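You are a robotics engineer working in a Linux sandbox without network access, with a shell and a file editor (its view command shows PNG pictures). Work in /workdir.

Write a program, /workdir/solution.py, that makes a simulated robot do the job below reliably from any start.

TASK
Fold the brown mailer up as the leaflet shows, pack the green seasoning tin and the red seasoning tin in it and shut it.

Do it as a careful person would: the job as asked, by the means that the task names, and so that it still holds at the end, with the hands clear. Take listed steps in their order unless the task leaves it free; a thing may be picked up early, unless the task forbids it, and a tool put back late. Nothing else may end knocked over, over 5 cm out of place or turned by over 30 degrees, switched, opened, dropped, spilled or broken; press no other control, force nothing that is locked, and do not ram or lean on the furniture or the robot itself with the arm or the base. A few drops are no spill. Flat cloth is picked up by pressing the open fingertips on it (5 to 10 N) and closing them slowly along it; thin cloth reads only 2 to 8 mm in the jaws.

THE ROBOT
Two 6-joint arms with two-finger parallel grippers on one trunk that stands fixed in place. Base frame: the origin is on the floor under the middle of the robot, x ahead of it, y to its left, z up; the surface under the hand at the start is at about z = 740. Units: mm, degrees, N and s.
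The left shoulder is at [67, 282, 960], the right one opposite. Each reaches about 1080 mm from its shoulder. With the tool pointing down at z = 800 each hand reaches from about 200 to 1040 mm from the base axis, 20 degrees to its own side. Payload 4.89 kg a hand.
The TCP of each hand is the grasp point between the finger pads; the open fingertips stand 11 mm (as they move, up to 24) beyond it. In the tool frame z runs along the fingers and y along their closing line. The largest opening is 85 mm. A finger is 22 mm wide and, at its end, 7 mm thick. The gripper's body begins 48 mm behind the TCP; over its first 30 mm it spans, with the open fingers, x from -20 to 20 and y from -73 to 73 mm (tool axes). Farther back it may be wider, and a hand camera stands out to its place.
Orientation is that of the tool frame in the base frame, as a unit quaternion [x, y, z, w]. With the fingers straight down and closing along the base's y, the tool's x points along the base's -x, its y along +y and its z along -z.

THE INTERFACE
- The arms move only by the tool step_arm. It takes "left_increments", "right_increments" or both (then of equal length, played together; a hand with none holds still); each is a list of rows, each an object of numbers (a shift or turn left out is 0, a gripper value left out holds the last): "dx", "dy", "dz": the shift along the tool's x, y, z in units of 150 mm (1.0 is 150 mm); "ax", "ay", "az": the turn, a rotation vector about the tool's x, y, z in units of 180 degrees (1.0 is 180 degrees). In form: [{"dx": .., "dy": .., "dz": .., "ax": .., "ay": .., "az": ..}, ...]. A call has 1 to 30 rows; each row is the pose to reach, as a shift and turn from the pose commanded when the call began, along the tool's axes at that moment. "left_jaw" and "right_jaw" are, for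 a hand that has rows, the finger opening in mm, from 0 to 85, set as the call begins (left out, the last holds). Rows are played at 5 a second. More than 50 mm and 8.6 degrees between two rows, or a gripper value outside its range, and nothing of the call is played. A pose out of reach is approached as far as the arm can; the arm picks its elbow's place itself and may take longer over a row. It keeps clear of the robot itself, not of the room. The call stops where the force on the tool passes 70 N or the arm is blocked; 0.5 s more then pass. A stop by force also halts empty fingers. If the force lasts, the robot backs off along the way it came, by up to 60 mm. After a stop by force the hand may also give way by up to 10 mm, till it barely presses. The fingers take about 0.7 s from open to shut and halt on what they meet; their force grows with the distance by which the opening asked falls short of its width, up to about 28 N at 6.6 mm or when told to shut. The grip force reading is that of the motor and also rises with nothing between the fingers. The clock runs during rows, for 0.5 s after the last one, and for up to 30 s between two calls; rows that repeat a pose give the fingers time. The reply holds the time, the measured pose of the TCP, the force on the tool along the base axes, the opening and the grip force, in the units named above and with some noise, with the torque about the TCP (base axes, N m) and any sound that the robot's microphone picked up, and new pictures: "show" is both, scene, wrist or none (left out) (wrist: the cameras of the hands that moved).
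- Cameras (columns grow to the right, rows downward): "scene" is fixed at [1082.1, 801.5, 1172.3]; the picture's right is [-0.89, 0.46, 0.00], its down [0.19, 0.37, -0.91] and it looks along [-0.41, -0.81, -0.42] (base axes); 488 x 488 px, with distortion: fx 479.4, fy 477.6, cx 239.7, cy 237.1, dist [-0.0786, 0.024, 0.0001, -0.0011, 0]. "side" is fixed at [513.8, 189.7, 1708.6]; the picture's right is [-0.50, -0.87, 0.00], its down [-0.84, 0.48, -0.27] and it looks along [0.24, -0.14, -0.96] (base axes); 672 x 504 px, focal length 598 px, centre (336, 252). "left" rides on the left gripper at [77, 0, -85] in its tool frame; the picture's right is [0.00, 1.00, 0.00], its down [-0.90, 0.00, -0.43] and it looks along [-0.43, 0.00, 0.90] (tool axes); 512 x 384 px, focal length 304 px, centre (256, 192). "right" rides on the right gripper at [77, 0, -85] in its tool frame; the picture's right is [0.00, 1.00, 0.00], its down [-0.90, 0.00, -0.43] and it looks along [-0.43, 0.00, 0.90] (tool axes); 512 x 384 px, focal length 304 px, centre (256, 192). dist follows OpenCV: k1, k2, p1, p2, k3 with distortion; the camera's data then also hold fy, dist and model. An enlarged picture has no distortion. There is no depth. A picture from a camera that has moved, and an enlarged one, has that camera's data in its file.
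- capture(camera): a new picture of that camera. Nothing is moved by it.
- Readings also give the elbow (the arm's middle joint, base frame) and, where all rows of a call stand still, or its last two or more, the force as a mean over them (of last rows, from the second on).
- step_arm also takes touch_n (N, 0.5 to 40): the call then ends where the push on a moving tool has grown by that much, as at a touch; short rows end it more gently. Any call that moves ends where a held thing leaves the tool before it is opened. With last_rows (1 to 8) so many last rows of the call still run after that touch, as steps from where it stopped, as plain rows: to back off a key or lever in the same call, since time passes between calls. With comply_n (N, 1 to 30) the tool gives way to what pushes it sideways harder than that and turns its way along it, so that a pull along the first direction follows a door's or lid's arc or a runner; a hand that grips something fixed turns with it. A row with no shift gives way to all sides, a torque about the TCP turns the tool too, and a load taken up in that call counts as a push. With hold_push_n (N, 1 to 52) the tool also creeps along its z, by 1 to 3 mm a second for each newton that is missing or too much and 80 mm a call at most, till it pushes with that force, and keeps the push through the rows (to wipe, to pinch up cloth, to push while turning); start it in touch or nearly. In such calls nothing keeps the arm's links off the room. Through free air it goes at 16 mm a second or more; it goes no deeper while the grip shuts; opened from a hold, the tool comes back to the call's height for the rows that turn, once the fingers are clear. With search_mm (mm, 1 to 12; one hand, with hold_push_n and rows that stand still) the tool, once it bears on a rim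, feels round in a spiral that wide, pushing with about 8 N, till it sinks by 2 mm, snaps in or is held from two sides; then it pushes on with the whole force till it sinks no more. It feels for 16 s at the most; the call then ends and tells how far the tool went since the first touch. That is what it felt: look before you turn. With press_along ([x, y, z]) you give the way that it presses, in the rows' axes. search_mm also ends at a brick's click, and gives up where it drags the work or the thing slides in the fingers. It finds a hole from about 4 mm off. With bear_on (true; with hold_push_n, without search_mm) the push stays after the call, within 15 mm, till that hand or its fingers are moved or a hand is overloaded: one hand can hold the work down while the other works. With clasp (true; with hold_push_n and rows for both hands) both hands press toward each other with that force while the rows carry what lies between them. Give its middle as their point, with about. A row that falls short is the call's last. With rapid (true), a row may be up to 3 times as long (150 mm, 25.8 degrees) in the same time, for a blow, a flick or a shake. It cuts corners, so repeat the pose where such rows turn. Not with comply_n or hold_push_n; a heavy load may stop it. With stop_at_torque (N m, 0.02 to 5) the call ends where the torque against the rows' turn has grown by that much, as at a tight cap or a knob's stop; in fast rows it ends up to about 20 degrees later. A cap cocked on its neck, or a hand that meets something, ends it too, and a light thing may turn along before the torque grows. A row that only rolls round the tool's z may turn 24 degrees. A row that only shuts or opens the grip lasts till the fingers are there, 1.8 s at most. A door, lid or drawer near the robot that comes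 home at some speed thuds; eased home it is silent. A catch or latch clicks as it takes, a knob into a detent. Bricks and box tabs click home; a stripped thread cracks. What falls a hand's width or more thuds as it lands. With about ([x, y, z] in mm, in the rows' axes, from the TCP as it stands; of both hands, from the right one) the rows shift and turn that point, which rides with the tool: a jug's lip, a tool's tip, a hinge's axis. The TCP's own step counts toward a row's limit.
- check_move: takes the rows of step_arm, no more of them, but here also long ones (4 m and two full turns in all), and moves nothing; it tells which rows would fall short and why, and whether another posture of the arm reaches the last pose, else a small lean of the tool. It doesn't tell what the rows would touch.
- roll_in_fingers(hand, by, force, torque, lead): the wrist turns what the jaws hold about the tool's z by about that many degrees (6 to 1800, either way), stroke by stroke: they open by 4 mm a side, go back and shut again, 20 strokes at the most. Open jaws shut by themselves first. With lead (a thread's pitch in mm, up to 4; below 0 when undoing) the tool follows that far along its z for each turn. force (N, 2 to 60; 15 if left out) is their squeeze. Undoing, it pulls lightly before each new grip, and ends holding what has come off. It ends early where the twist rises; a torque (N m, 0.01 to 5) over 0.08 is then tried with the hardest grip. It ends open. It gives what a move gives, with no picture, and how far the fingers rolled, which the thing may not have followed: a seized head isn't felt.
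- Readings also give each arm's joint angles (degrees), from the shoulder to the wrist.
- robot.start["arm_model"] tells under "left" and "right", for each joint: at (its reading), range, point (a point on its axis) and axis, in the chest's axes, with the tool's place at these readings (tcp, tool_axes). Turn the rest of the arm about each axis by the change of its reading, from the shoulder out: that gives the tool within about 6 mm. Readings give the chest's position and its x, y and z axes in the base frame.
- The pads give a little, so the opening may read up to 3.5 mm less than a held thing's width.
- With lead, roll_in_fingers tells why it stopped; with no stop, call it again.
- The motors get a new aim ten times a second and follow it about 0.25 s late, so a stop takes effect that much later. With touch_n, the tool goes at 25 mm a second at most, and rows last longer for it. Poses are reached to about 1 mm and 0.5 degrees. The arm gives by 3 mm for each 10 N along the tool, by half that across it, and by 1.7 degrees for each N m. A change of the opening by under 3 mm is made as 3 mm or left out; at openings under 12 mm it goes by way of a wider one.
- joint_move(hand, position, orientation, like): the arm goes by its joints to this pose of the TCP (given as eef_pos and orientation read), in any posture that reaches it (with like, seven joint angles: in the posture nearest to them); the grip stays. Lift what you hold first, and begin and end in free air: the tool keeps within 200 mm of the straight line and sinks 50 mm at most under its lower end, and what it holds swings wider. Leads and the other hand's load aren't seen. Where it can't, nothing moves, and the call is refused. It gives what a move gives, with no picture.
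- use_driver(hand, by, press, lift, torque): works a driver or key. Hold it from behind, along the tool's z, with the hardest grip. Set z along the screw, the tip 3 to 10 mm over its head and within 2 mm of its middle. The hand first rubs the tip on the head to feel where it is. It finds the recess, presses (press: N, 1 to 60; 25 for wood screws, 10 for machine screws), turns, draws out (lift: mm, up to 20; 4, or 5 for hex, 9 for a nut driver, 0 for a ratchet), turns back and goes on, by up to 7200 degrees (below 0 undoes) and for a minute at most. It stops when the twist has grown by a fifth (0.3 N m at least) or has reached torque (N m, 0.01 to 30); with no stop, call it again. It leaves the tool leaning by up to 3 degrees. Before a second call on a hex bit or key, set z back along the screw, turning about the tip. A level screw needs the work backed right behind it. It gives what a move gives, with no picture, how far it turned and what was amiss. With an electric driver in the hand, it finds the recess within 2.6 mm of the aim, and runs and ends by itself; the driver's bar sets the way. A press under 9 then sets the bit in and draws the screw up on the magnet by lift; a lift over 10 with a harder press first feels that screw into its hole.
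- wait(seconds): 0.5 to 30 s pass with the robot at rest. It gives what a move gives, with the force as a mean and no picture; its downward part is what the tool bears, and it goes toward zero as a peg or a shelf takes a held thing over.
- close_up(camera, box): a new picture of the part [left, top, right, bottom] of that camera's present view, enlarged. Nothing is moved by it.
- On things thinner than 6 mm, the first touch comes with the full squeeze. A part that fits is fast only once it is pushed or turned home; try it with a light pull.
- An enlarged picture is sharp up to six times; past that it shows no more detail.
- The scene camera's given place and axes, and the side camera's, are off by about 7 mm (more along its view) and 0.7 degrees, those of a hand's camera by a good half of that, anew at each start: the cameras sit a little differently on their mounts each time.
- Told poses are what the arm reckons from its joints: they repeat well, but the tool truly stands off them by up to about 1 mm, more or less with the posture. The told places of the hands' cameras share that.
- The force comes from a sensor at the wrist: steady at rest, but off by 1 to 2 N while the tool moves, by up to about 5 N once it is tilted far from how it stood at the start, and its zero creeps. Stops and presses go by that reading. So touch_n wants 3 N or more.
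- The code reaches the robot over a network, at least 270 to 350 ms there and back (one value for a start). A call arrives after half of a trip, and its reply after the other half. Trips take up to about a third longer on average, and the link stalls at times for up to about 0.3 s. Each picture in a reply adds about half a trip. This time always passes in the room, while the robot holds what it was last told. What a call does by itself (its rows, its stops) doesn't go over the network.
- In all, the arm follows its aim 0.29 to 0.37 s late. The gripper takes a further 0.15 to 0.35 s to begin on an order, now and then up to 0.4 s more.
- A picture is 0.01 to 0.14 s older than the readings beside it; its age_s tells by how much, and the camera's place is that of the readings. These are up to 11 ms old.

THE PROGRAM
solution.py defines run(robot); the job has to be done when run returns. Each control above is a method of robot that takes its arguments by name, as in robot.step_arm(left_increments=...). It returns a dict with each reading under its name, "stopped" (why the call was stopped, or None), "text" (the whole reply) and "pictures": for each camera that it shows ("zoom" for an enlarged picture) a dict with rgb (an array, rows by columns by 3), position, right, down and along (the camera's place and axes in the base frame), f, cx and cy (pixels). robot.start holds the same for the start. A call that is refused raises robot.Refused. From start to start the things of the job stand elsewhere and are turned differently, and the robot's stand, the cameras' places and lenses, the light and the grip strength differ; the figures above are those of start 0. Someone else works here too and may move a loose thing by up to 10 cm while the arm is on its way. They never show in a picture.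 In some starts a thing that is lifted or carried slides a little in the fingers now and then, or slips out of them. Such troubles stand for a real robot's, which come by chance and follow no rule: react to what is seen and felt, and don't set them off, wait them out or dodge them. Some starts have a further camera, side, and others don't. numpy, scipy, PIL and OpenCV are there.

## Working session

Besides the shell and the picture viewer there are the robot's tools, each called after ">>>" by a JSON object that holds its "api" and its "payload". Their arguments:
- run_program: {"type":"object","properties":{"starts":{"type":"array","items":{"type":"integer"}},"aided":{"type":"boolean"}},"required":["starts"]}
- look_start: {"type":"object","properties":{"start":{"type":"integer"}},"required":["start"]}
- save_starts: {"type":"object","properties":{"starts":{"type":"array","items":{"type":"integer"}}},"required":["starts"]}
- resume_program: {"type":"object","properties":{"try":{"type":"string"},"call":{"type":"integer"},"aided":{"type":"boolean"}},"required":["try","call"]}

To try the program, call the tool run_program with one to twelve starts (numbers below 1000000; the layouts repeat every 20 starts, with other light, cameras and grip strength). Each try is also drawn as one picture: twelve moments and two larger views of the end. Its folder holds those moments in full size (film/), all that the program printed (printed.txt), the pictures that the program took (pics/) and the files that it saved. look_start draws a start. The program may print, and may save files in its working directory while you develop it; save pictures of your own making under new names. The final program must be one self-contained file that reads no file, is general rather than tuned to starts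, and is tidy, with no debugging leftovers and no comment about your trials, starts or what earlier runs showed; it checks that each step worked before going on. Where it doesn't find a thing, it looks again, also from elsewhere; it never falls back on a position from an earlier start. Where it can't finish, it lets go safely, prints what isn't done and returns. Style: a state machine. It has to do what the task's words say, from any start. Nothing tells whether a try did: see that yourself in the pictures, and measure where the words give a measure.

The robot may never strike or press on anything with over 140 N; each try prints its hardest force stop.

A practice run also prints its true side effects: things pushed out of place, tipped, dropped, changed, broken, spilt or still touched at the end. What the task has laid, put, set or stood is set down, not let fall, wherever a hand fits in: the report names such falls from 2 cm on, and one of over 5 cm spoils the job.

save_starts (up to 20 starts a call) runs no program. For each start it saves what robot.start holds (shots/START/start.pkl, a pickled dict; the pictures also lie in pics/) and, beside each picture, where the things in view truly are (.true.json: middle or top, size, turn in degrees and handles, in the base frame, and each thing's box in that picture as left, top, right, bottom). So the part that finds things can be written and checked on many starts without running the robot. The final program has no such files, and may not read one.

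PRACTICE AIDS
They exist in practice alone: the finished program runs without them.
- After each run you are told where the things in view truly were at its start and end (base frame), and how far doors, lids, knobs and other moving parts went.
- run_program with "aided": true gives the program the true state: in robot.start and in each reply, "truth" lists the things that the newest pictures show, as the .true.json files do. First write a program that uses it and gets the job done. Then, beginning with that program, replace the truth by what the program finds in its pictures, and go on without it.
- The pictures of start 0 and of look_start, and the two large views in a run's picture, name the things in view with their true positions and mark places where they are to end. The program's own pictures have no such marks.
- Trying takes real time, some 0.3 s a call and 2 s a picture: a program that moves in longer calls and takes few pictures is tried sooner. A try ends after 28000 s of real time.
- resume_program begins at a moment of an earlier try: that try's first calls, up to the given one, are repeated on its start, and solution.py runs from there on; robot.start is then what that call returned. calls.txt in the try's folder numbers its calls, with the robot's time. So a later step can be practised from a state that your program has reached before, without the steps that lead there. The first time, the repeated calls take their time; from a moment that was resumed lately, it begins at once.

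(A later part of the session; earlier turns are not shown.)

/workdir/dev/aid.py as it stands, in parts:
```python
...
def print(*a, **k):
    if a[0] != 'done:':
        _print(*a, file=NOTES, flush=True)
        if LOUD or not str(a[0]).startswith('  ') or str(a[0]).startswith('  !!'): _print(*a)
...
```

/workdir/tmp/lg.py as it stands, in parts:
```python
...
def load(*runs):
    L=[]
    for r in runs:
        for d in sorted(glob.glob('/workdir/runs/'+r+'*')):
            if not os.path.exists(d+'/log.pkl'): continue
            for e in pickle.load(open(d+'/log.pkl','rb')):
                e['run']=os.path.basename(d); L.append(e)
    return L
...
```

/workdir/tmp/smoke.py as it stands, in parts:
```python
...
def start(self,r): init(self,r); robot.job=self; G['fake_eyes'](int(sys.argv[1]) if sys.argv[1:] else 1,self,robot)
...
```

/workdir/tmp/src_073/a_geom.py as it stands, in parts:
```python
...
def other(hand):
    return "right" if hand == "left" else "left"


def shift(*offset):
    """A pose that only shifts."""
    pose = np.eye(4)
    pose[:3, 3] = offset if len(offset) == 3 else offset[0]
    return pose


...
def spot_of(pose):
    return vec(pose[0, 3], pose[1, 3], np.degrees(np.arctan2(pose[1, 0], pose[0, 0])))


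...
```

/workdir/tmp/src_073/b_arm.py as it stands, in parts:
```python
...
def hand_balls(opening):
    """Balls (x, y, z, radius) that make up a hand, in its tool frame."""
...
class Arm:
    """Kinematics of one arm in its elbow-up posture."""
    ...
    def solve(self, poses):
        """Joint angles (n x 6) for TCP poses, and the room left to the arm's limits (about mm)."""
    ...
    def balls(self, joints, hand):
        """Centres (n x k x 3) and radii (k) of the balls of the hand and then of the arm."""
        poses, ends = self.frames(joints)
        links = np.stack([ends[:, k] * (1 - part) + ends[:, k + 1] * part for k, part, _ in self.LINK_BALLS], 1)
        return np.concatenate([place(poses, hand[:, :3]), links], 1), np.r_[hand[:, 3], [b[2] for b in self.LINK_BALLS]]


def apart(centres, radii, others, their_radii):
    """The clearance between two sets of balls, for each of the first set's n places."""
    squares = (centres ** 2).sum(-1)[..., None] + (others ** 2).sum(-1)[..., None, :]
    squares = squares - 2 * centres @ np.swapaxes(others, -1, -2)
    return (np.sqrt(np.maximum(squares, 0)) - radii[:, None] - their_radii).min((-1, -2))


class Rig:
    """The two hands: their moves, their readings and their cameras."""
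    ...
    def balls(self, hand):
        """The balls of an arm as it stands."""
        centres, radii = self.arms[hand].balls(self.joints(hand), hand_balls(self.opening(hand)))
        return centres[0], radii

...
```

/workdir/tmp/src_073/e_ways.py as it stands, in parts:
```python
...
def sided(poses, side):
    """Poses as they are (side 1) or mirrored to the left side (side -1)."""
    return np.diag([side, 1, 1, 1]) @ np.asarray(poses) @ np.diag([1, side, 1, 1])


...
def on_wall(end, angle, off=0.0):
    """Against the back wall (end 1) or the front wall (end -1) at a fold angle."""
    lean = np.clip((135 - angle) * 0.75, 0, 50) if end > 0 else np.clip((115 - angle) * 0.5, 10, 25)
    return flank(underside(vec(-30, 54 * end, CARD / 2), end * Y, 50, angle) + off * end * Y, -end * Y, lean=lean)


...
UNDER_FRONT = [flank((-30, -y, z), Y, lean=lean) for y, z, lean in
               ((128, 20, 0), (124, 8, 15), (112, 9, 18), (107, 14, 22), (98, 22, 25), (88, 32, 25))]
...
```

```bash
cd /workdir && cat src/f_plan.py
```

```text
# ---------------------------------------------------------------- where to work

def outline_of(folds):
    """Points along the edges of all panels."""
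    points = []
    for name, pose in panel_poses(folds).items():
        corners = np.c_[PANELS[name][3], np.zeros(len(PANELS[name][3]))]
        for a, b in zip(corners, np.roll(corners, 1, 0)):
            points += list(place(pose, np.linspace(a, b, int(np.linalg.norm(b - a) / 35) + 1, endpoint=False)))
    return np.array(points)[np.unique(np.round(np.array(points) / 14), axis=0, return_index=True)[1]]


BOARD_OUTLINE = np.array([(x, y, 5) for x in np.linspace(-60, 60, 5) for y in np.linspace(-95, 95, 7)])


def board_block(spot):
    return block(lying(spot), (*-BOARD[:2] / 2, 0), (*BOARD[:2] / 2, BOARD[2] + TIN[2]))


class Stage:
    """What a step needs: a hold, unbroken ways for the working hand, and the table under some points.

    `moving` is how costly it is to move the mailer just before this stage; with None it stays where it is.
    """

    def __init__(self, hold, ways, folds, moving, on_table=()):
        self.hold_name, self.hold, self.ways, self.moving = hold, HOLDS.get(hold), ways, moving
        self.work = np.concatenate(ways)
        self.held = np.array([self.hold.pose, self.hold.entry]) if hold else np.zeros((0, 4, 4))
        points = [(x, y) for x in (-93, 93) for y in (-54, 54)] + list(on_table)
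        if hold:
            points.append(place(self.hold.pose, 20 * Z)[:2])
        self.on_table = np.c_[points, np.zeros(len(points))]
        shape = hand_balls(30)
        hands = place(np.concatenate([self.work, self.held]), shape[:, :3]).reshape(-1, 3)
        self.outline = outline_of(folds)
        balls = np.vstack([np.c_[hands, np.resize(shape[:, 3], len(hands))], np.c_[self.outline, 0 * self.outline[:, 0]]])
        self.low = balls[balls[:, 2] - balls[:, 3] < 60]


def make_stages():
    walls = {"front": 90, "back": 90, "tuck": 20}
    half = {**walls, **{name: 90 for name in BOXED if name[1] == -1}}
    boxed = {**BOXED, "tuck": 20}
    stroke = {name: [edge.at(0, 7, 6), edge.at(edge.angle)] for name, edge in EDGES.items()}
    ears, wing = [ear_way(1), ear_way(-1)], [wing_way(0)]
    side = [stroke["side"], [SIDE_UP[0], SIDE_UP[-1]] + [ROLL[k][0] for k in (0, 3, 5, 7)] + [SQUEEZE @ shift(0, 0, -90)]]
    lid = [on_lid(*LID_DOWN[0]) @ shift(0, 0, -40), on_lid(*LID_DOWN[-1]), on_lid(*TUCK_IN[-2]), on_lid(*LID_HOME[-1])]
    return {
        "crease front": Stage("floor", [stroke["front"]], {}, None, [(-35, -125)]),
        "crease tuck": Stage("lid", [stroke["tuck"]], {}, 2.0, [(-20, 286)]),
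        "back": Stage("flap", [[UNDER_LID[1], UNDER_LID[4], LID_OVER[2], LID_OVER[7], LID_OVER[-1]],
                               [on_wall(1, 58, 45), on_wall(1, 110), on_wall(1, 156)]], {}, 2.0),
        "front": Stage("flap", [[UNDER_FRONT[1], UNDER_FRONT[-1], on_wall(-1, 72), on_wall(-1, 156),
                                 shift(60 * Z) @ on_wall(-1, 72, 12)]], walls, 2.5),
        "first ears": Stage("inside", ears, walls, 2.5),
        "first side": Stage("inside", side, walls, 3.0, [(232, 0)]),
        "second ears": Stage("wall", ears, half, 0.8),
        "second side": Stage("wall", side, half, 0.8, [(232, 0)]),
        "second wing": Stage("wall", wing, boxed, 0.8),
        "first wing": Stage("wall", wing, boxed, 0.8),
        "tuck": Stage("wall", [[on_tuck(0, 20) @ shift(0, 0, -50)] + [on_tuck(*step) for step in TUCK_OVER[1::2]]], boxed, 1.0),
        "pack": Stage(None, [np.array([TIN_IN[0], tin_rest(SLOT), tin_rest(-SLOT)]) @ TIN_GRIP], boxed, 1.2),
        "shut": Stage("edge", [lid], boxed, None),
    }


STAGES = make_stages()


def travel(a, b):
    """The effort of sliding the mailer from each of the spots a to each of the spots b."""
    far = np.linalg.norm(a[:, None, :2] - b[None, :, :2], axis=2)
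    turned = abs(wrap(a[:, None, 2] - b[None, :, 2]))
    return np.where(far + turned < 1, 0, 1 + far / 400 + turned / 60)


def circling(leg):
    """Card under two fingers only turns while it slides, so a leg that mostly turns goes in small loops."""
    loops = int((abs(leg[-1, 2] - leg[0, 2]) / 0.25 - np.linalg.norm(np.diff(leg[:, :2], axis=0), axis=1).sum()) / 90 + 0.8)
    if loops < 1:
        return leg
    parts = np.linspace(0, 1, 10 * loops + len(leg))
    spots = np.column_stack([np.interp(parts, np.linspace(0, 1, len(leg)), column) for column in leg.T])
    return spots + 14 * np.column_stack([sin(360 * loops * parts), cos(360 * loops * parts) - 1, 0 * parts])


class Planner:
    """Chooses where the board waits, and for each stage where the mailer lies and which hand works on which side."""

    def __init__(self, arms, table, leaflet):
        self.arms, self.table, self.blocks = arms, table, room_blocks(table, leaflet)
        self.random = np.random.default_rng(1)
        grid = np.mgrid[250:1000:25, -800:800:25].reshape(2, -1).T.astype(float)
        self.grid = grid[inland(table, np.c_[grid, np.full(len(grid), TABLE)]) > 55]

    def reach(self, hand, poses, blocks, opening=30.0):
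        """The room that one arm has at poses (any shape x 4 x 4), with its joints and balls."""
        shape = hand_balls(opening)
        joints, room = self.arms[hand].solve(poses)
        centres, radii = self.arms[hand].balls(joints, shape)
        links = slice(len(shape), None)
        room = np.min([room, (distance(centres, blocks) - radii).min(1),
                       (centres[:, links, 2] - radii[links]).min(1) - TABLE,
                       (distance(centres[:, :len(shape)], [TRUNK]) - shape[:, 3]).min(1)], axis=0)
        size = poses.shape[:-2]
        return room.reshape(size), joints.reshape(size + (6,)), centres.reshape(size + (-1, 3)), radii

    def margin(self, stage, hand, side, spots):
        """The least room (about mm) that a stage has with the mailer at each spot."""
        boxes = lying(spots)
        margin = inland(self.table, place(boxes, stage.on_table * (side, 1, 1))).min(1) + 5
        for arm, pose in [(hand, pose) for pose in stage.work] + [(other(hand), pose) for pose in stage.held]:
            left = margin > 0
            margin[left] = np.minimum(margin[left], self.arms[arm].solve(boxes[left] @ sided(pose, side))[1])
        left = margin > 0
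        if not left.any():
            return margin
        boxes = boxes[left]
        room, joints, centres, radii = self.reach(hand, boxes[:, None] @ sided(stage.work, side), self.blocks)
        jumps = abs(np.diff(joints[..., 5], axis=1)) > 180
        jumps[:, np.cumsum([len(way) for way in stage.ways])[:-1] - 1] = False
        limits = [margin[left], room.min(1), np.where(jumps.any(1), -99, 99),
                  distance(place(boxes, stage.outline * (side, 1, 1)), self.blocks).min(1)]
        if stage.hold:
            room, _, holder, _ = self.reach(other(hand), boxes[:, None] @ sided(stage.held, side), self.blocks)
            fingers, rest = slice(0, -len(Arm.LINK_BALLS) - 2), slice(-len(Arm.LINK_BALLS) - 2, None)
            limits += [room.min(1), apart(centres[:, :, rest], radii[rest], holder[:, :1], radii).min(1),
                       apart(centres[:, :, fingers], radii[fingers], holder[:, :1, rest], radii[rest]).min(1)]
        margin[left] = np.min(limits, axis=0)
        return margin

    def off_board(self, stage, side, spots, board):
        """How far a stage keeps from the board."""
        points = place(lying(spots), stage.low[:, :3] * (side, 1, 1))
        return (distance(points, [board_block(board)]) - stage.low[:, 3]).min(1) - 10

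    def slide(self, outline, start, goal, blocks, margins=(22, 16, 10, 4)):
        """Spots, close together, that lead a thing over the table from start to goal; None if there is no way."""
        goal = vec(*goal[:2], start[2] + wrap(goal[2] - start[2]))

        def room(spots):
            poses = lying(spots)
            points = place(poses, outline)
            return np.min([distance(points, blocks).min(-1), points[..., 0].min(-1) - 100,
                           inland(self.table, poses[..., :3, 3]) - 45], axis=0)

        given, parts = room(np.array([start, goal])), np.linspace(0, 1, 13)[1:, None]
        for margin in margins:
            ways = np.tile(np.linspace(start, goal, 4), (900, 1, 1))
            amounts = self.random.uniform(0, 1, (899, 1, 1)) * (190, 190, 0.4 * abs(goal[2] - start[2]) + 20)
            ways[1:, 1:3] += self.random.normal(0, 1, (899, 2, 3)) * amounts
            ways = ways[np.argsort(np.linalg.norm(np.diff(ways, axis=1) * (1, 1, 3), axis=2).sum(1))]
            for batch in np.array_split(ways, 30):
                dense = (batch[:, :-1, None] * (1 - parts) + batch[:, 1:, None] * parts).reshape(len(batch), -1, 3)
                off = np.linalg.norm((dense[:, :, None] - (start, goal)) * (1, 1, 3), axis=3)
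                good = (room(dense) >= np.minimum(margin, (given - 1 + 0.04 * off).min(2))).all(1)
                if good.any():
                    return np.vstack([start, dense[good.argmax()]])
        return None

    def parkings(self, board):
        """Places for the board, far from the two arms' common ground, each with a hand that reaches the tins there."""
        spots = np.c_[self.grid, np.full(len(self.grid), board[2])]
        points = place(lying(spots), BOARD_OUTLINE)
        free = (inland(self.table, points).min(1) > 8) & (distance(points, self.blocks).min(1) > 25)
        spots, found = spots[free], []
        for hand in HANDS:
            grips = [[shift(0, y, BOARD[2]) @ turn(Z, yaw) @ TIN_GRIP for yaw in (90, -90)] for y in (-50, 50)]
            grips = np.array(grips + [[BOARD_PRESS, HALF_TURN @ BOARD_PRESS]])
            room = self.reach(hand, lying(spots)[:, None, None] @ grips, self.blocks, 76)[0].max(2).min(1)
            left = spots[room > 25]
            while len(left):
                found.append((left[np.linalg.norm(left[:, :2] - board[:2], axis=1).argmax()], hand))
                left = left[np.linalg.norm(left[:, :2] - found[-1][0][:2], axis=1) > 110]
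        return [(spot, hand) for spot, hand in found if 150 < np.linalg.norm(spot[:2] - board[:2]) < 700]

    def sequence(self, spots, margins, blank, first):
        """The cheapest choice of a spot, a hand and a side for each stage, if this side is rolled first."""
        cost, trail = 1.5 * travel(blank[None], spots)[0], []
        for name, margin in margins.items():
            sides = [first] if name.startswith("first") else [-first] if name.startswith("second") else SIDES
            roles = [(hand, side) for hand, side in margin if side in sides]
            choices = np.array([margin[role] for role in roles])
            best, before = choices.max(0), np.arange(len(spots))
            if STAGES[name].moving:
                cheap, good = np.argsort(cost)[:80], np.flatnonzero(best > 3)
                total = cost[cheap, None] + STAGES[name].moving * travel(spots[cheap], spots[good])
                better = total.min(0) < cost[good]
                before[good[better]], cost[good[better]] = cheap[total.argmin(0)][better], total.min(0)[better]
            cost = cost + np.where(best > 3, 3 * (1 - np.minimum(best, 40) / 40) ** 2 + 20 / np.clip(best, 1, 40), np.inf)
            trail.append((name, roles, choices, before))
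        stations, index = {}, cost.argmin()
        for name, roles, choices, before in reversed(trail):
            stations[name] = (spots[index], *roles[choices[:, index].argmax()], choices[:, index].max())
            index = before[index]
        return cost.min(), stations

    def plan(self, blank, board):
        """Returns the board's parking spot and, for each stage, (spot, working hand, side, margin)."""
        near = np.max([np.linalg.norm(self.grid - arm.base[:2], axis=1) for arm in self.arms.values()], axis=0) < 950
        spots = np.array([(x, y, yaw) for x, y in self.grid[near] for yaw in range(-180, 180, 15)])
        margins = {name: {role: self.margin(stage, *role, spots) for role in itertools.product(HANDS, SIDES)}
                   for name, stage in STAGES.items()}
        off_home = distance(place(lying(spots), outline_of(SHUT)), [board_block(board)]).min(1) - 5
        margins["shut"] = {role: np.minimum(margin, off_home) for role, margin in margins["shut"].items()}
        plans = []
        for parking, hand in self.parkings(board):
            left = {name: {} for name in STAGES}
            for name, (worker, side) in itertools.product(STAGES, margins["shut"]):
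                if name != "pack" or worker == hand:
                    margin = left[name][worker, side] = margins[name][worker, side].copy()
                    near = (margin > 3) & (np.linalg.norm(spots[:, :2] - parking[:2], axis=1) < 480)
                    margin[near] = np.minimum(margin[near], self.off_board(STAGES[name], side, spots[near], parking))
            for first in SIDES:
                cost, stations = self.sequence(spots, left, blank, first)
                if np.isfinite(cost):
                    plans.append((cost + np.linalg.norm(parking[:2] - board[:2]) / 500, parking, stations))
        for _, parking, stations in sorted(plans, key=lambda entry: entry[0]):
            box = block(lying(stations["shut"][0]), (-95, -56, 0), (95, 56, 68))
            slides = ((BOARD_OUTLINE, board, parking, panel_blocks(lying(blank), {})),
                      (outline_of({}), blank, stations["crease front"][0], [board_block(parking)]),
                      (BOARD_OUTLINE, parking, board, [box]))
            if all(self.slide(shape, a, b, self.blocks + more, [26]) is not None for shape, a, b, more in slides):
                return parking, stations
        raise Trouble("there is no place on the table where both hands can work on the mailer")
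```

```bash
cd /workdir && ls runs/073_start25 | head; sed -n 160,168p runs/073_start25/calls.txt | cut -c1-400; cat tmp/lg.py
```

```text
calls.txt
film
film.png
log.pkl
notes.txt
pics
printed.txt
saved.pkl
solution.py
160 508.6 s capture
161 511.2 s capture
162 519.4 s step_arm
163 520.9 s step_arm
164 522.4 s step_arm
165 524.0 s step_arm
166 527.4 s step_arm
167 527.8 s capture
168 530.6 s capture
import pickle,glob,sys,os
import numpy as np, cv2
_s=''.join(open(f).read() for f in sorted(glob.glob('/workdir/src/*.py')))
exec(compile(_s,'src','exec'),globals())
np.set_printoptions(precision=1, suppress=True, linewidth=200)
def load(*runs):
    L=[]
    for r in runs:
        for d in sorted(glob.glob('/workdir/runs/'+r+'*')):
            if not os.path.exists(d+'/log.pkl'): continue
            for e in pickle.load(open(d+'/log.pkl','rb')):
                e['run']=os.path.basename(d); L.append(e)
    return L
def rgb(e): return cv2.imdecode(e['pic']['rgb'],cv2.IMREAD_COLOR)
def pic(e):
    p=Picture(e['hand'],dict(e['pic'],rgb=rgb(e)),e['pose'],e['balls']); p.balance(e['grey']); return p
def sheet(ims,cols,path='/workdir/tmp/m.png',scale=1.0):
    ims=[cv2.resize(i,None,fx=scale,fy=scale,interpolation=cv2.INTER_AREA) for i in ims]
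    while len(ims)%cols: ims.append(np.zeros_like(ims[0]))
    cv2.imwrite(path,np.vstack([np.hstack(ims[k:k+cols]) for k in range(0,len(ims),cols)])[...,::-1])
def label(im,t): im=im.copy(); cv2.putText(im,t,(4,22),0,0.8,(255,255,0),2); return im
def one(run):
    L=pickle.load(open(sorted(glob.glob('/workdir/runs/'+run+'*'))[0]+'/log.pkl','rb'))
    for e in L: e['run']=run
    return L
def bare_eyes():
    class R: pass
    st=pickle.load(open('/workdir/shots/0/start.pkl','rb')); r=R(); r.start=st; return Eyes(Rig(r))
def epic(eyes,e):
    p=pic(e); p.camera=p.told@nudge(eyes.fixes[HANDS.index(e['hand'])]); return p
def overlay(fit,values,k=0,zoom=1):
    s=fit.sights[k]; im=cv2.resize(np.clip(s.picture.rgb*(150/np.percentile(s.picture.rgb,80)),0,255).astype(np.uint8),None,fx=zoom,fy=zoom,interpolation=cv2.INTER_CUBIC)
    part,flat,px,n,w=fit.outline(s,values,fit.figure.parts(values[18:])); f=s.read(s.turns(n),px[:,None])[:,0]; op=s.picture.sample(s.picture.open,px)>0.99
    for p,a,o in zip(px,f,op):
        if abs(p).max()<2000: cv2.circle(im,tuple(int(v) for v in (p*zoom-0.5)*8),8,(0,255,0) if a>0.4 else (255,0,0) if o else (90,90,255),-1,cv2.LINE_AA,3)
    return im
def sh(folds): return ' '.join('%s=%.0f' % (n[:2] if isinstance(n, str) else ''.join(w[0] for w in n[0].split()) + '+-'[n[1] < 0], v) for n, v in folds.items())
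_q=Fit.quality
def _quality(self,values,least):
    Eyes.last=self,values; return _q(self,values,least)
Fit.quality=_quality
```

```bash
cd /workdir && cat > tmp/u1.py <<'E'
import sys; sys.path.insert(0,'/workdir/tmp')
from lg import *
for run,call in (('073_start25',160),('073_start31',206),('073_start34',176)):
    S=pickle.load(open('/workdir/runs/%s/saved.pkl'%run,'rb')); k,d=pickle.loads(S[call])
    st=pickle.load(open('/workdir/shots/%d/start.pkl'%(int(run[9:])%20),'rb'))
    class R: start=st
    rig=Rig(R); spot,hand,side,m=d['stations']['front']; print(run,spot,hand,side,m,spot_of(d['box']))
    at=lambda p:d['box']@sided(p,side)
    way=[shift(25*Z)@UNDER_FRONT[0]]+UNDER_FRONT+[on_wall(-1,a) for a in (50,60,72,82,100,130,156)]+[on_wall(-1,72,12),shift(60*Z)@on_wall(-1,72,12),shift(40 * Z) @ on_wall(-1, 62, 25)]
    j,room=rig.arms[hand].solve(at(way))
    hj=rig.arms[other(hand)].solve(d['aim'][other(hand)])[0]; c,r=rig.arms[other(hand)].balls(hj,hand_balls(70))
    cc,rr=rig.arms[hand].balls(j,hand_balls(20))
    print(np.c_[j,room,apart(cc,rr,c,r),at(way)[:,:3,3]]); print('holder',hj, rig.arms[hand].limits.T)
E
OMP_NUM_THREADS=1 python3 tmp/u1.py
```

```text
073_start25 [ 625.  100. -150.] right -1 29.69674381877425 [ 637.8  100.1 -147.6]
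[[ 42.6  50.   67.7 117.7  90.  100.2 138.3  38.2 538.  201.4 809.3]
 [ 42.6  51.7  68.4 120.2  90.  100.2 141.2  34.7 538.  201.4 784.3]
 [ 47.2  56.2  62.3 114.6 104.5 105.3 117.7  26.5 537.  203.  768.7]
 [ 47.3  56.4  62.2 113.9 107.4 105.6 117.3  26.  542.9 193.8 768.7]
 [ 48.1  57.1  60.7 111.6 111.1 106.9 111.8  22.7 544.8 190.7 772.4]
 [ 48.4  57.1  60.1 109.9 114.  107.5 109.8  21.9 549.2 183.9 779.4]
 [ 47.7  55.8  61.1 110.  114.1 106.8 113.4  25.3 554.5 175.5 789.4]
 [ 47.6  55.3  61.1 109.4 114.1 106.7 113.1  26.1 554.9 174.9 796.2]
 [ 47.1  54.6  61.7 109.6 114.1 106.2 115.6  25.4 558.6 169.  801.5]
 [ 45.4  52.6  64.2 111.7 110.9 104.  124.6  27.1 564.3 160.1 807.2]
 [ 43.3  50.6  66.9 114.3 106.2 101.4 135.1  34.8 569.7 151.5 811. ]
 [ 40.   48.3  70.5 117.5  99.9  97.7 149.4  54.6 579.4 136.3 813.1]
 [ 38.2  48.2  72.5 119.7  99.9  95.9 157.7  61.4 592.1 116.2 802.8]
 [ 37.1  49.1  73.8 122.1 100.   94.8 157.2  60.3 599.6 104.3 785.3]
 [ 46.3  53.2  62.9 110.7 110.8 104.9 119.7  25.1 557.8 170.2 807.2]
 [ 46.3  49.6  60.3 104.5 110.8 104.9 110.2  33.  557.8 170.2 867.2]
 [ 48.8  53.4  57.3 103.2 113.9 108.   99.9  25.8 546.1 188.8 842.3]]
holder [[  48.5   49.4  109.1  172.1  144.8 -106.6]] [[-170.  -95.    2.  -66. -170. -175.]
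 [ 170.  112.  164.  273.  170.  175.]]
073_start31 [ 700.  -25. -165.] right -1 35.942405700683594 [ 695.4  -16.4 -164.2]
[[ 33.   49.   69.5 118.6  90.  107.2 145.6  74.9 628.8 109.2 809.3]
 [ 33.   50.8  70.2 121.1  90.  107.2 148.5  71.3 628.8 109.2 784.3]
 [ 37.5  56.   62.2 112.6 103.9 112.4 117.4  40.7 628.3 111.  768.7]
 [ 37.5  56.2  62.  111.4 106.7 112.8 116.6  40.  631.2 100.5 768.7]
 [ 38.4  57.1  60.1 108.3 110.2 114.2 109.6  35.  632.2  97.  772.4]
 [ 38.6  57.1  59.3 106.2 112.9 114.9 106.9  33.7 634.4  89.2 779.4]
 [ 37.9  55.7  60.6 106.3 113.  114.2 111.5  38.6 637.1  79.6 789.4]
 [ 37.9  55.2  60.6 105.8 113.  114.1 111.2  39.5 637.3  78.9 796.2]
 [ 37.4  54.3  61.4 106.  113.1 113.6 114.4  43.1 639.2  72.2 801.5]
 [ 35.8  52.   64.6 109.  110.1 111.4 126.4  55.2 642.1  62.  807.2]
 [ 33.7  49.6  68.3 112.7 105.7 108.6 140.6  70.3 644.8  52.3 811. ]
 [ 30.4  46.8  73.1 117.3  99.7 104.9 160.3  88.  649.7  34.9 813.1]
 [ 28.7  46.4  75.7 119.8  99.7 103.1 163.1  79.5 656.2  12.  802.8]
 [ 27.6  47.1  77.4 122.5  99.8 102.  162.2  79.7 660.   -1.5 785.3]
 [ 36.6  52.8  63.  107.8 110.  112.2 120.2  49.7 638.8  73.6 807.2]
 [ 36.6  49.3  60.3 101.6 110.  112.2 110.2  58.  638.8  73.6 867.2]
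 [ 39.   53.6  56.2  99.4 112.9 115.3  96.   36.8 632.8  94.8 842.3]]
holder [[  48.8   55.6  100.5  188.4  138.6 -130.2]] [[-170.  -95.    2.  -66. -170. -175.]
 [ 170.  112.  164.  273.  170.  175.]]
073_start34 [ 575.  -50. -135.] right 1 34.100065159688825 [ 561.4  -40.8 -136.1]
[[ 37.8  35.4  95.2 130.6  90.   83.8 171.9  88.2 486.6  80.  809.3]
 [ 37.8  37.6  95.9 133.6  90.   83.8 170.2 102.6 486.6  80.  784.3]
 [ 43.5  40.9  94.6 135.5 105.   89.5 150.   78.7 485.2  81.4 768.7]
 [ 43.6  41.2  94.6 135.9 108.   89.6 142.5  80.9 492.8  73.6 768.7]
 [ 44.7  41.6  94.1 135.4 112.   90.8 132.5  76.8 495.4  70.9 772.4]
 [ 45.   41.5  93.9 134.9 115.   91.1 125.   73.6 501.   65.1 779.4]
 [ 44.1  40.4  94.2 134.5 115.   90.2 125.   70.1 507.9  57.9 789.4]
 [ 44.   39.7  94.1 133.8 115.   90.1 125.   65.  508.4  57.4 796.2]
 [ 43.4  39.1  94.3 133.6 115.   89.4 125.   64.7 513.3  52.4 801.5]
 [ 41.3  37.8  94.8 133.7 111.5  87.1 133.8  71.  520.6  44.8 807.2]
 [ 38.6  36.5  95.4 133.4 106.4  84.5 146.4  85.4 527.6  37.5 811. ]
 [ 34.7  35.4  95.8 132.8  99.9  80.6 162.8  87.2 540.1  24.5 813.1]
 [ 32.6  36.3  96.2 134.5  99.8  78.5 163.   78.6 556.6   7.4 802.8]
 [ 31.4  38.   96.6 136.8  99.8  77.2 163.1  78.7 566.4  -2.8 785.3]
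 [ 42.4  37.9  94.4 133.  111.5  88.3 133.8  63.3 512.2  53.4 807.2]
 [ 42.4  32.8  92.3 125.8 111.5  88.3 133.8  26.6 512.2  53.4 867.2]
 [ 45.5  35.9  92.1 127.3 115.   91.7 125.   21.4 496.9  69.3 842.3]]
holder [[ 5.9 60.5 60.8 78.1 50.9 34. ]] [[-170.  -95.    2.  -66. -170. -175.]
 [ 170.  112.  164.  273.  170.  175.]]
```

```bash
cd /workdir && cat >> tmp/u1.py <<'E'
    D=np.linalg.norm(cc[:,:,None]-c[0][None,None],axis=3)-rr[:,None]-r
    names=['h%d'%i for i in range(len(hand_balls(20)))]+['L%d/%.2f'%b[:2] for b in Arm.LINK_BALLS]
    print([(names[a],names[b],int(D[i,a,b])) for i in range(len(D)) for a,b in [np.unravel_index(D[i].argmin(),D[i].shape)]])
E
OMP_NUM_THREADS=1 python3 tmp/u1.py | grep "^\[("; python3 - <<'E'
import sys; sys.path.insert(0,'/workdir/tmp')
from lg import *
print(np.c_[np.arange(20),hand_balls(20)])
E
```

```text
[('L4/0.00', 'L2/0.50', 38), ('L4/0.00', 'L2/0.75', 34), ('L1/0.00', 'L1/0.00', 26), ('L1/0.00', 'L1/0.00', 26), ('L1/0.00', 'L1/0.00', 22), ('L1/0.00', 'L1/0.00', 21), ('L1/0.00', 'L1/0.00', 25), ('L1/0.00', 'L1/0.00', 26), ('L4/0.00', 'L2/0.50', 25), ('L4/0.00', 'L2/0.50', 27), ('L4/0.00', 'L2/0.50', 34), ('L4/0.00', 'L2/0.50', 54), ('L4/0.00', 'L2/0.75', 61), ('L4/0.00', 'L2/0.75', 60), ('L4/0.00', 'L2/0.50', 25), ('L4/0.00', 'L2/0.50', 33), ('L4/0.00', 'L2/0.50', 25)]
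[('L1/0.00', 'L1/0.00', 74), ('L1/0.00', 'L1/0.00', 71), ('L1/0.00', 'L1/0.00', 40), ('L1/0.00', 'L1/0.00', 40), ('L1/0.00', 'L1/0.00', 34), ('L1/0.00', 'L1/0.00', 33), ('L1/0.00', 'L1/0.00', 38), ('L1/0.00', 'L1/0.00', 39), ('L1/0.00', 'L1/0.00', 43), ('L1/0.00', 'L1/0.00', 55), ('L1/0.00', 'L1/0.00', 70), ('h8', 'h14', 88), ('h8', 'h14', 79), ('h8', 'h14', 79), ('L1/0.00', 'L1/0.00', 49), ('L1/0.00', 'L1/0.00', 58), ('L1/0.00', 'L1/0.00', 36)]
[('L4/1.00', 'L1/0.00', 88), ('L4/1.00', 'L1/0.00', 102), ('L4/1.00', 'L1/0.00', 78), ('L4/1.00', 'L1/0.00', 80), ('L4/1.00', 'L1/0.00', 76), ('L4/1.00', 'L1/0.00', 73), ('L4/1.00', 'L1/0.00', 70), ('L4/1.00', 'L1/0.00', 65), ('L4/1.00', 'L1/0.00', 64), ('L4/1.00', 'L1/0.00', 70), ('L4/1.00', 'L1/0.00', 85), ('h9', 'h15', 87), ('h9', 'h15', 78), ('h9', 'h15', 78), ('L4/1.00', 'L1/0.00', 63), ('L4/1.00', 'L1/0.00', 26), ('L4/1.00', 'L1/0.00', 21)]
[[   0.     0.   -14.    13.3   12. ]
 [   1.     0.    14.    13.3   12. ]
 [   2.     0.   -17.    -5.7   13. ]
 [   3.     0.    17.    -5.7   13. ]
 [   4.     0.   -31.   -26.7   15. ]
 [   5.     0.    31.   -26.7   15. ]
 [   6.     0.   -11.   -35.7   20. ]
 [   7.     0.    11.   -35.7   20. ]
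 [   8.     0.   -48.9  -60.    18. ]
 [   9.     0.    48.9  -60.    18. ]
 [  10.     0.   -16.   -74.    28. ]
 [  11.     0.    16.   -74.    28. ]
 [  12.   -40.   -10.   -99.    24. ]
 [  13.   -40.    10.   -99.    24. ]
 [  14.    80.   -10.   -96.    25. ]
 [  15.    80.    10.   -96.    25. ]
 [  16.    52.     0.  -108.    16. ]
 [  17.     0.     0.  -120.    45. ]
 [  18.     0.     0.  -165.    45. ]
 [  19.     0.     0.  -205.    45. ]]
```

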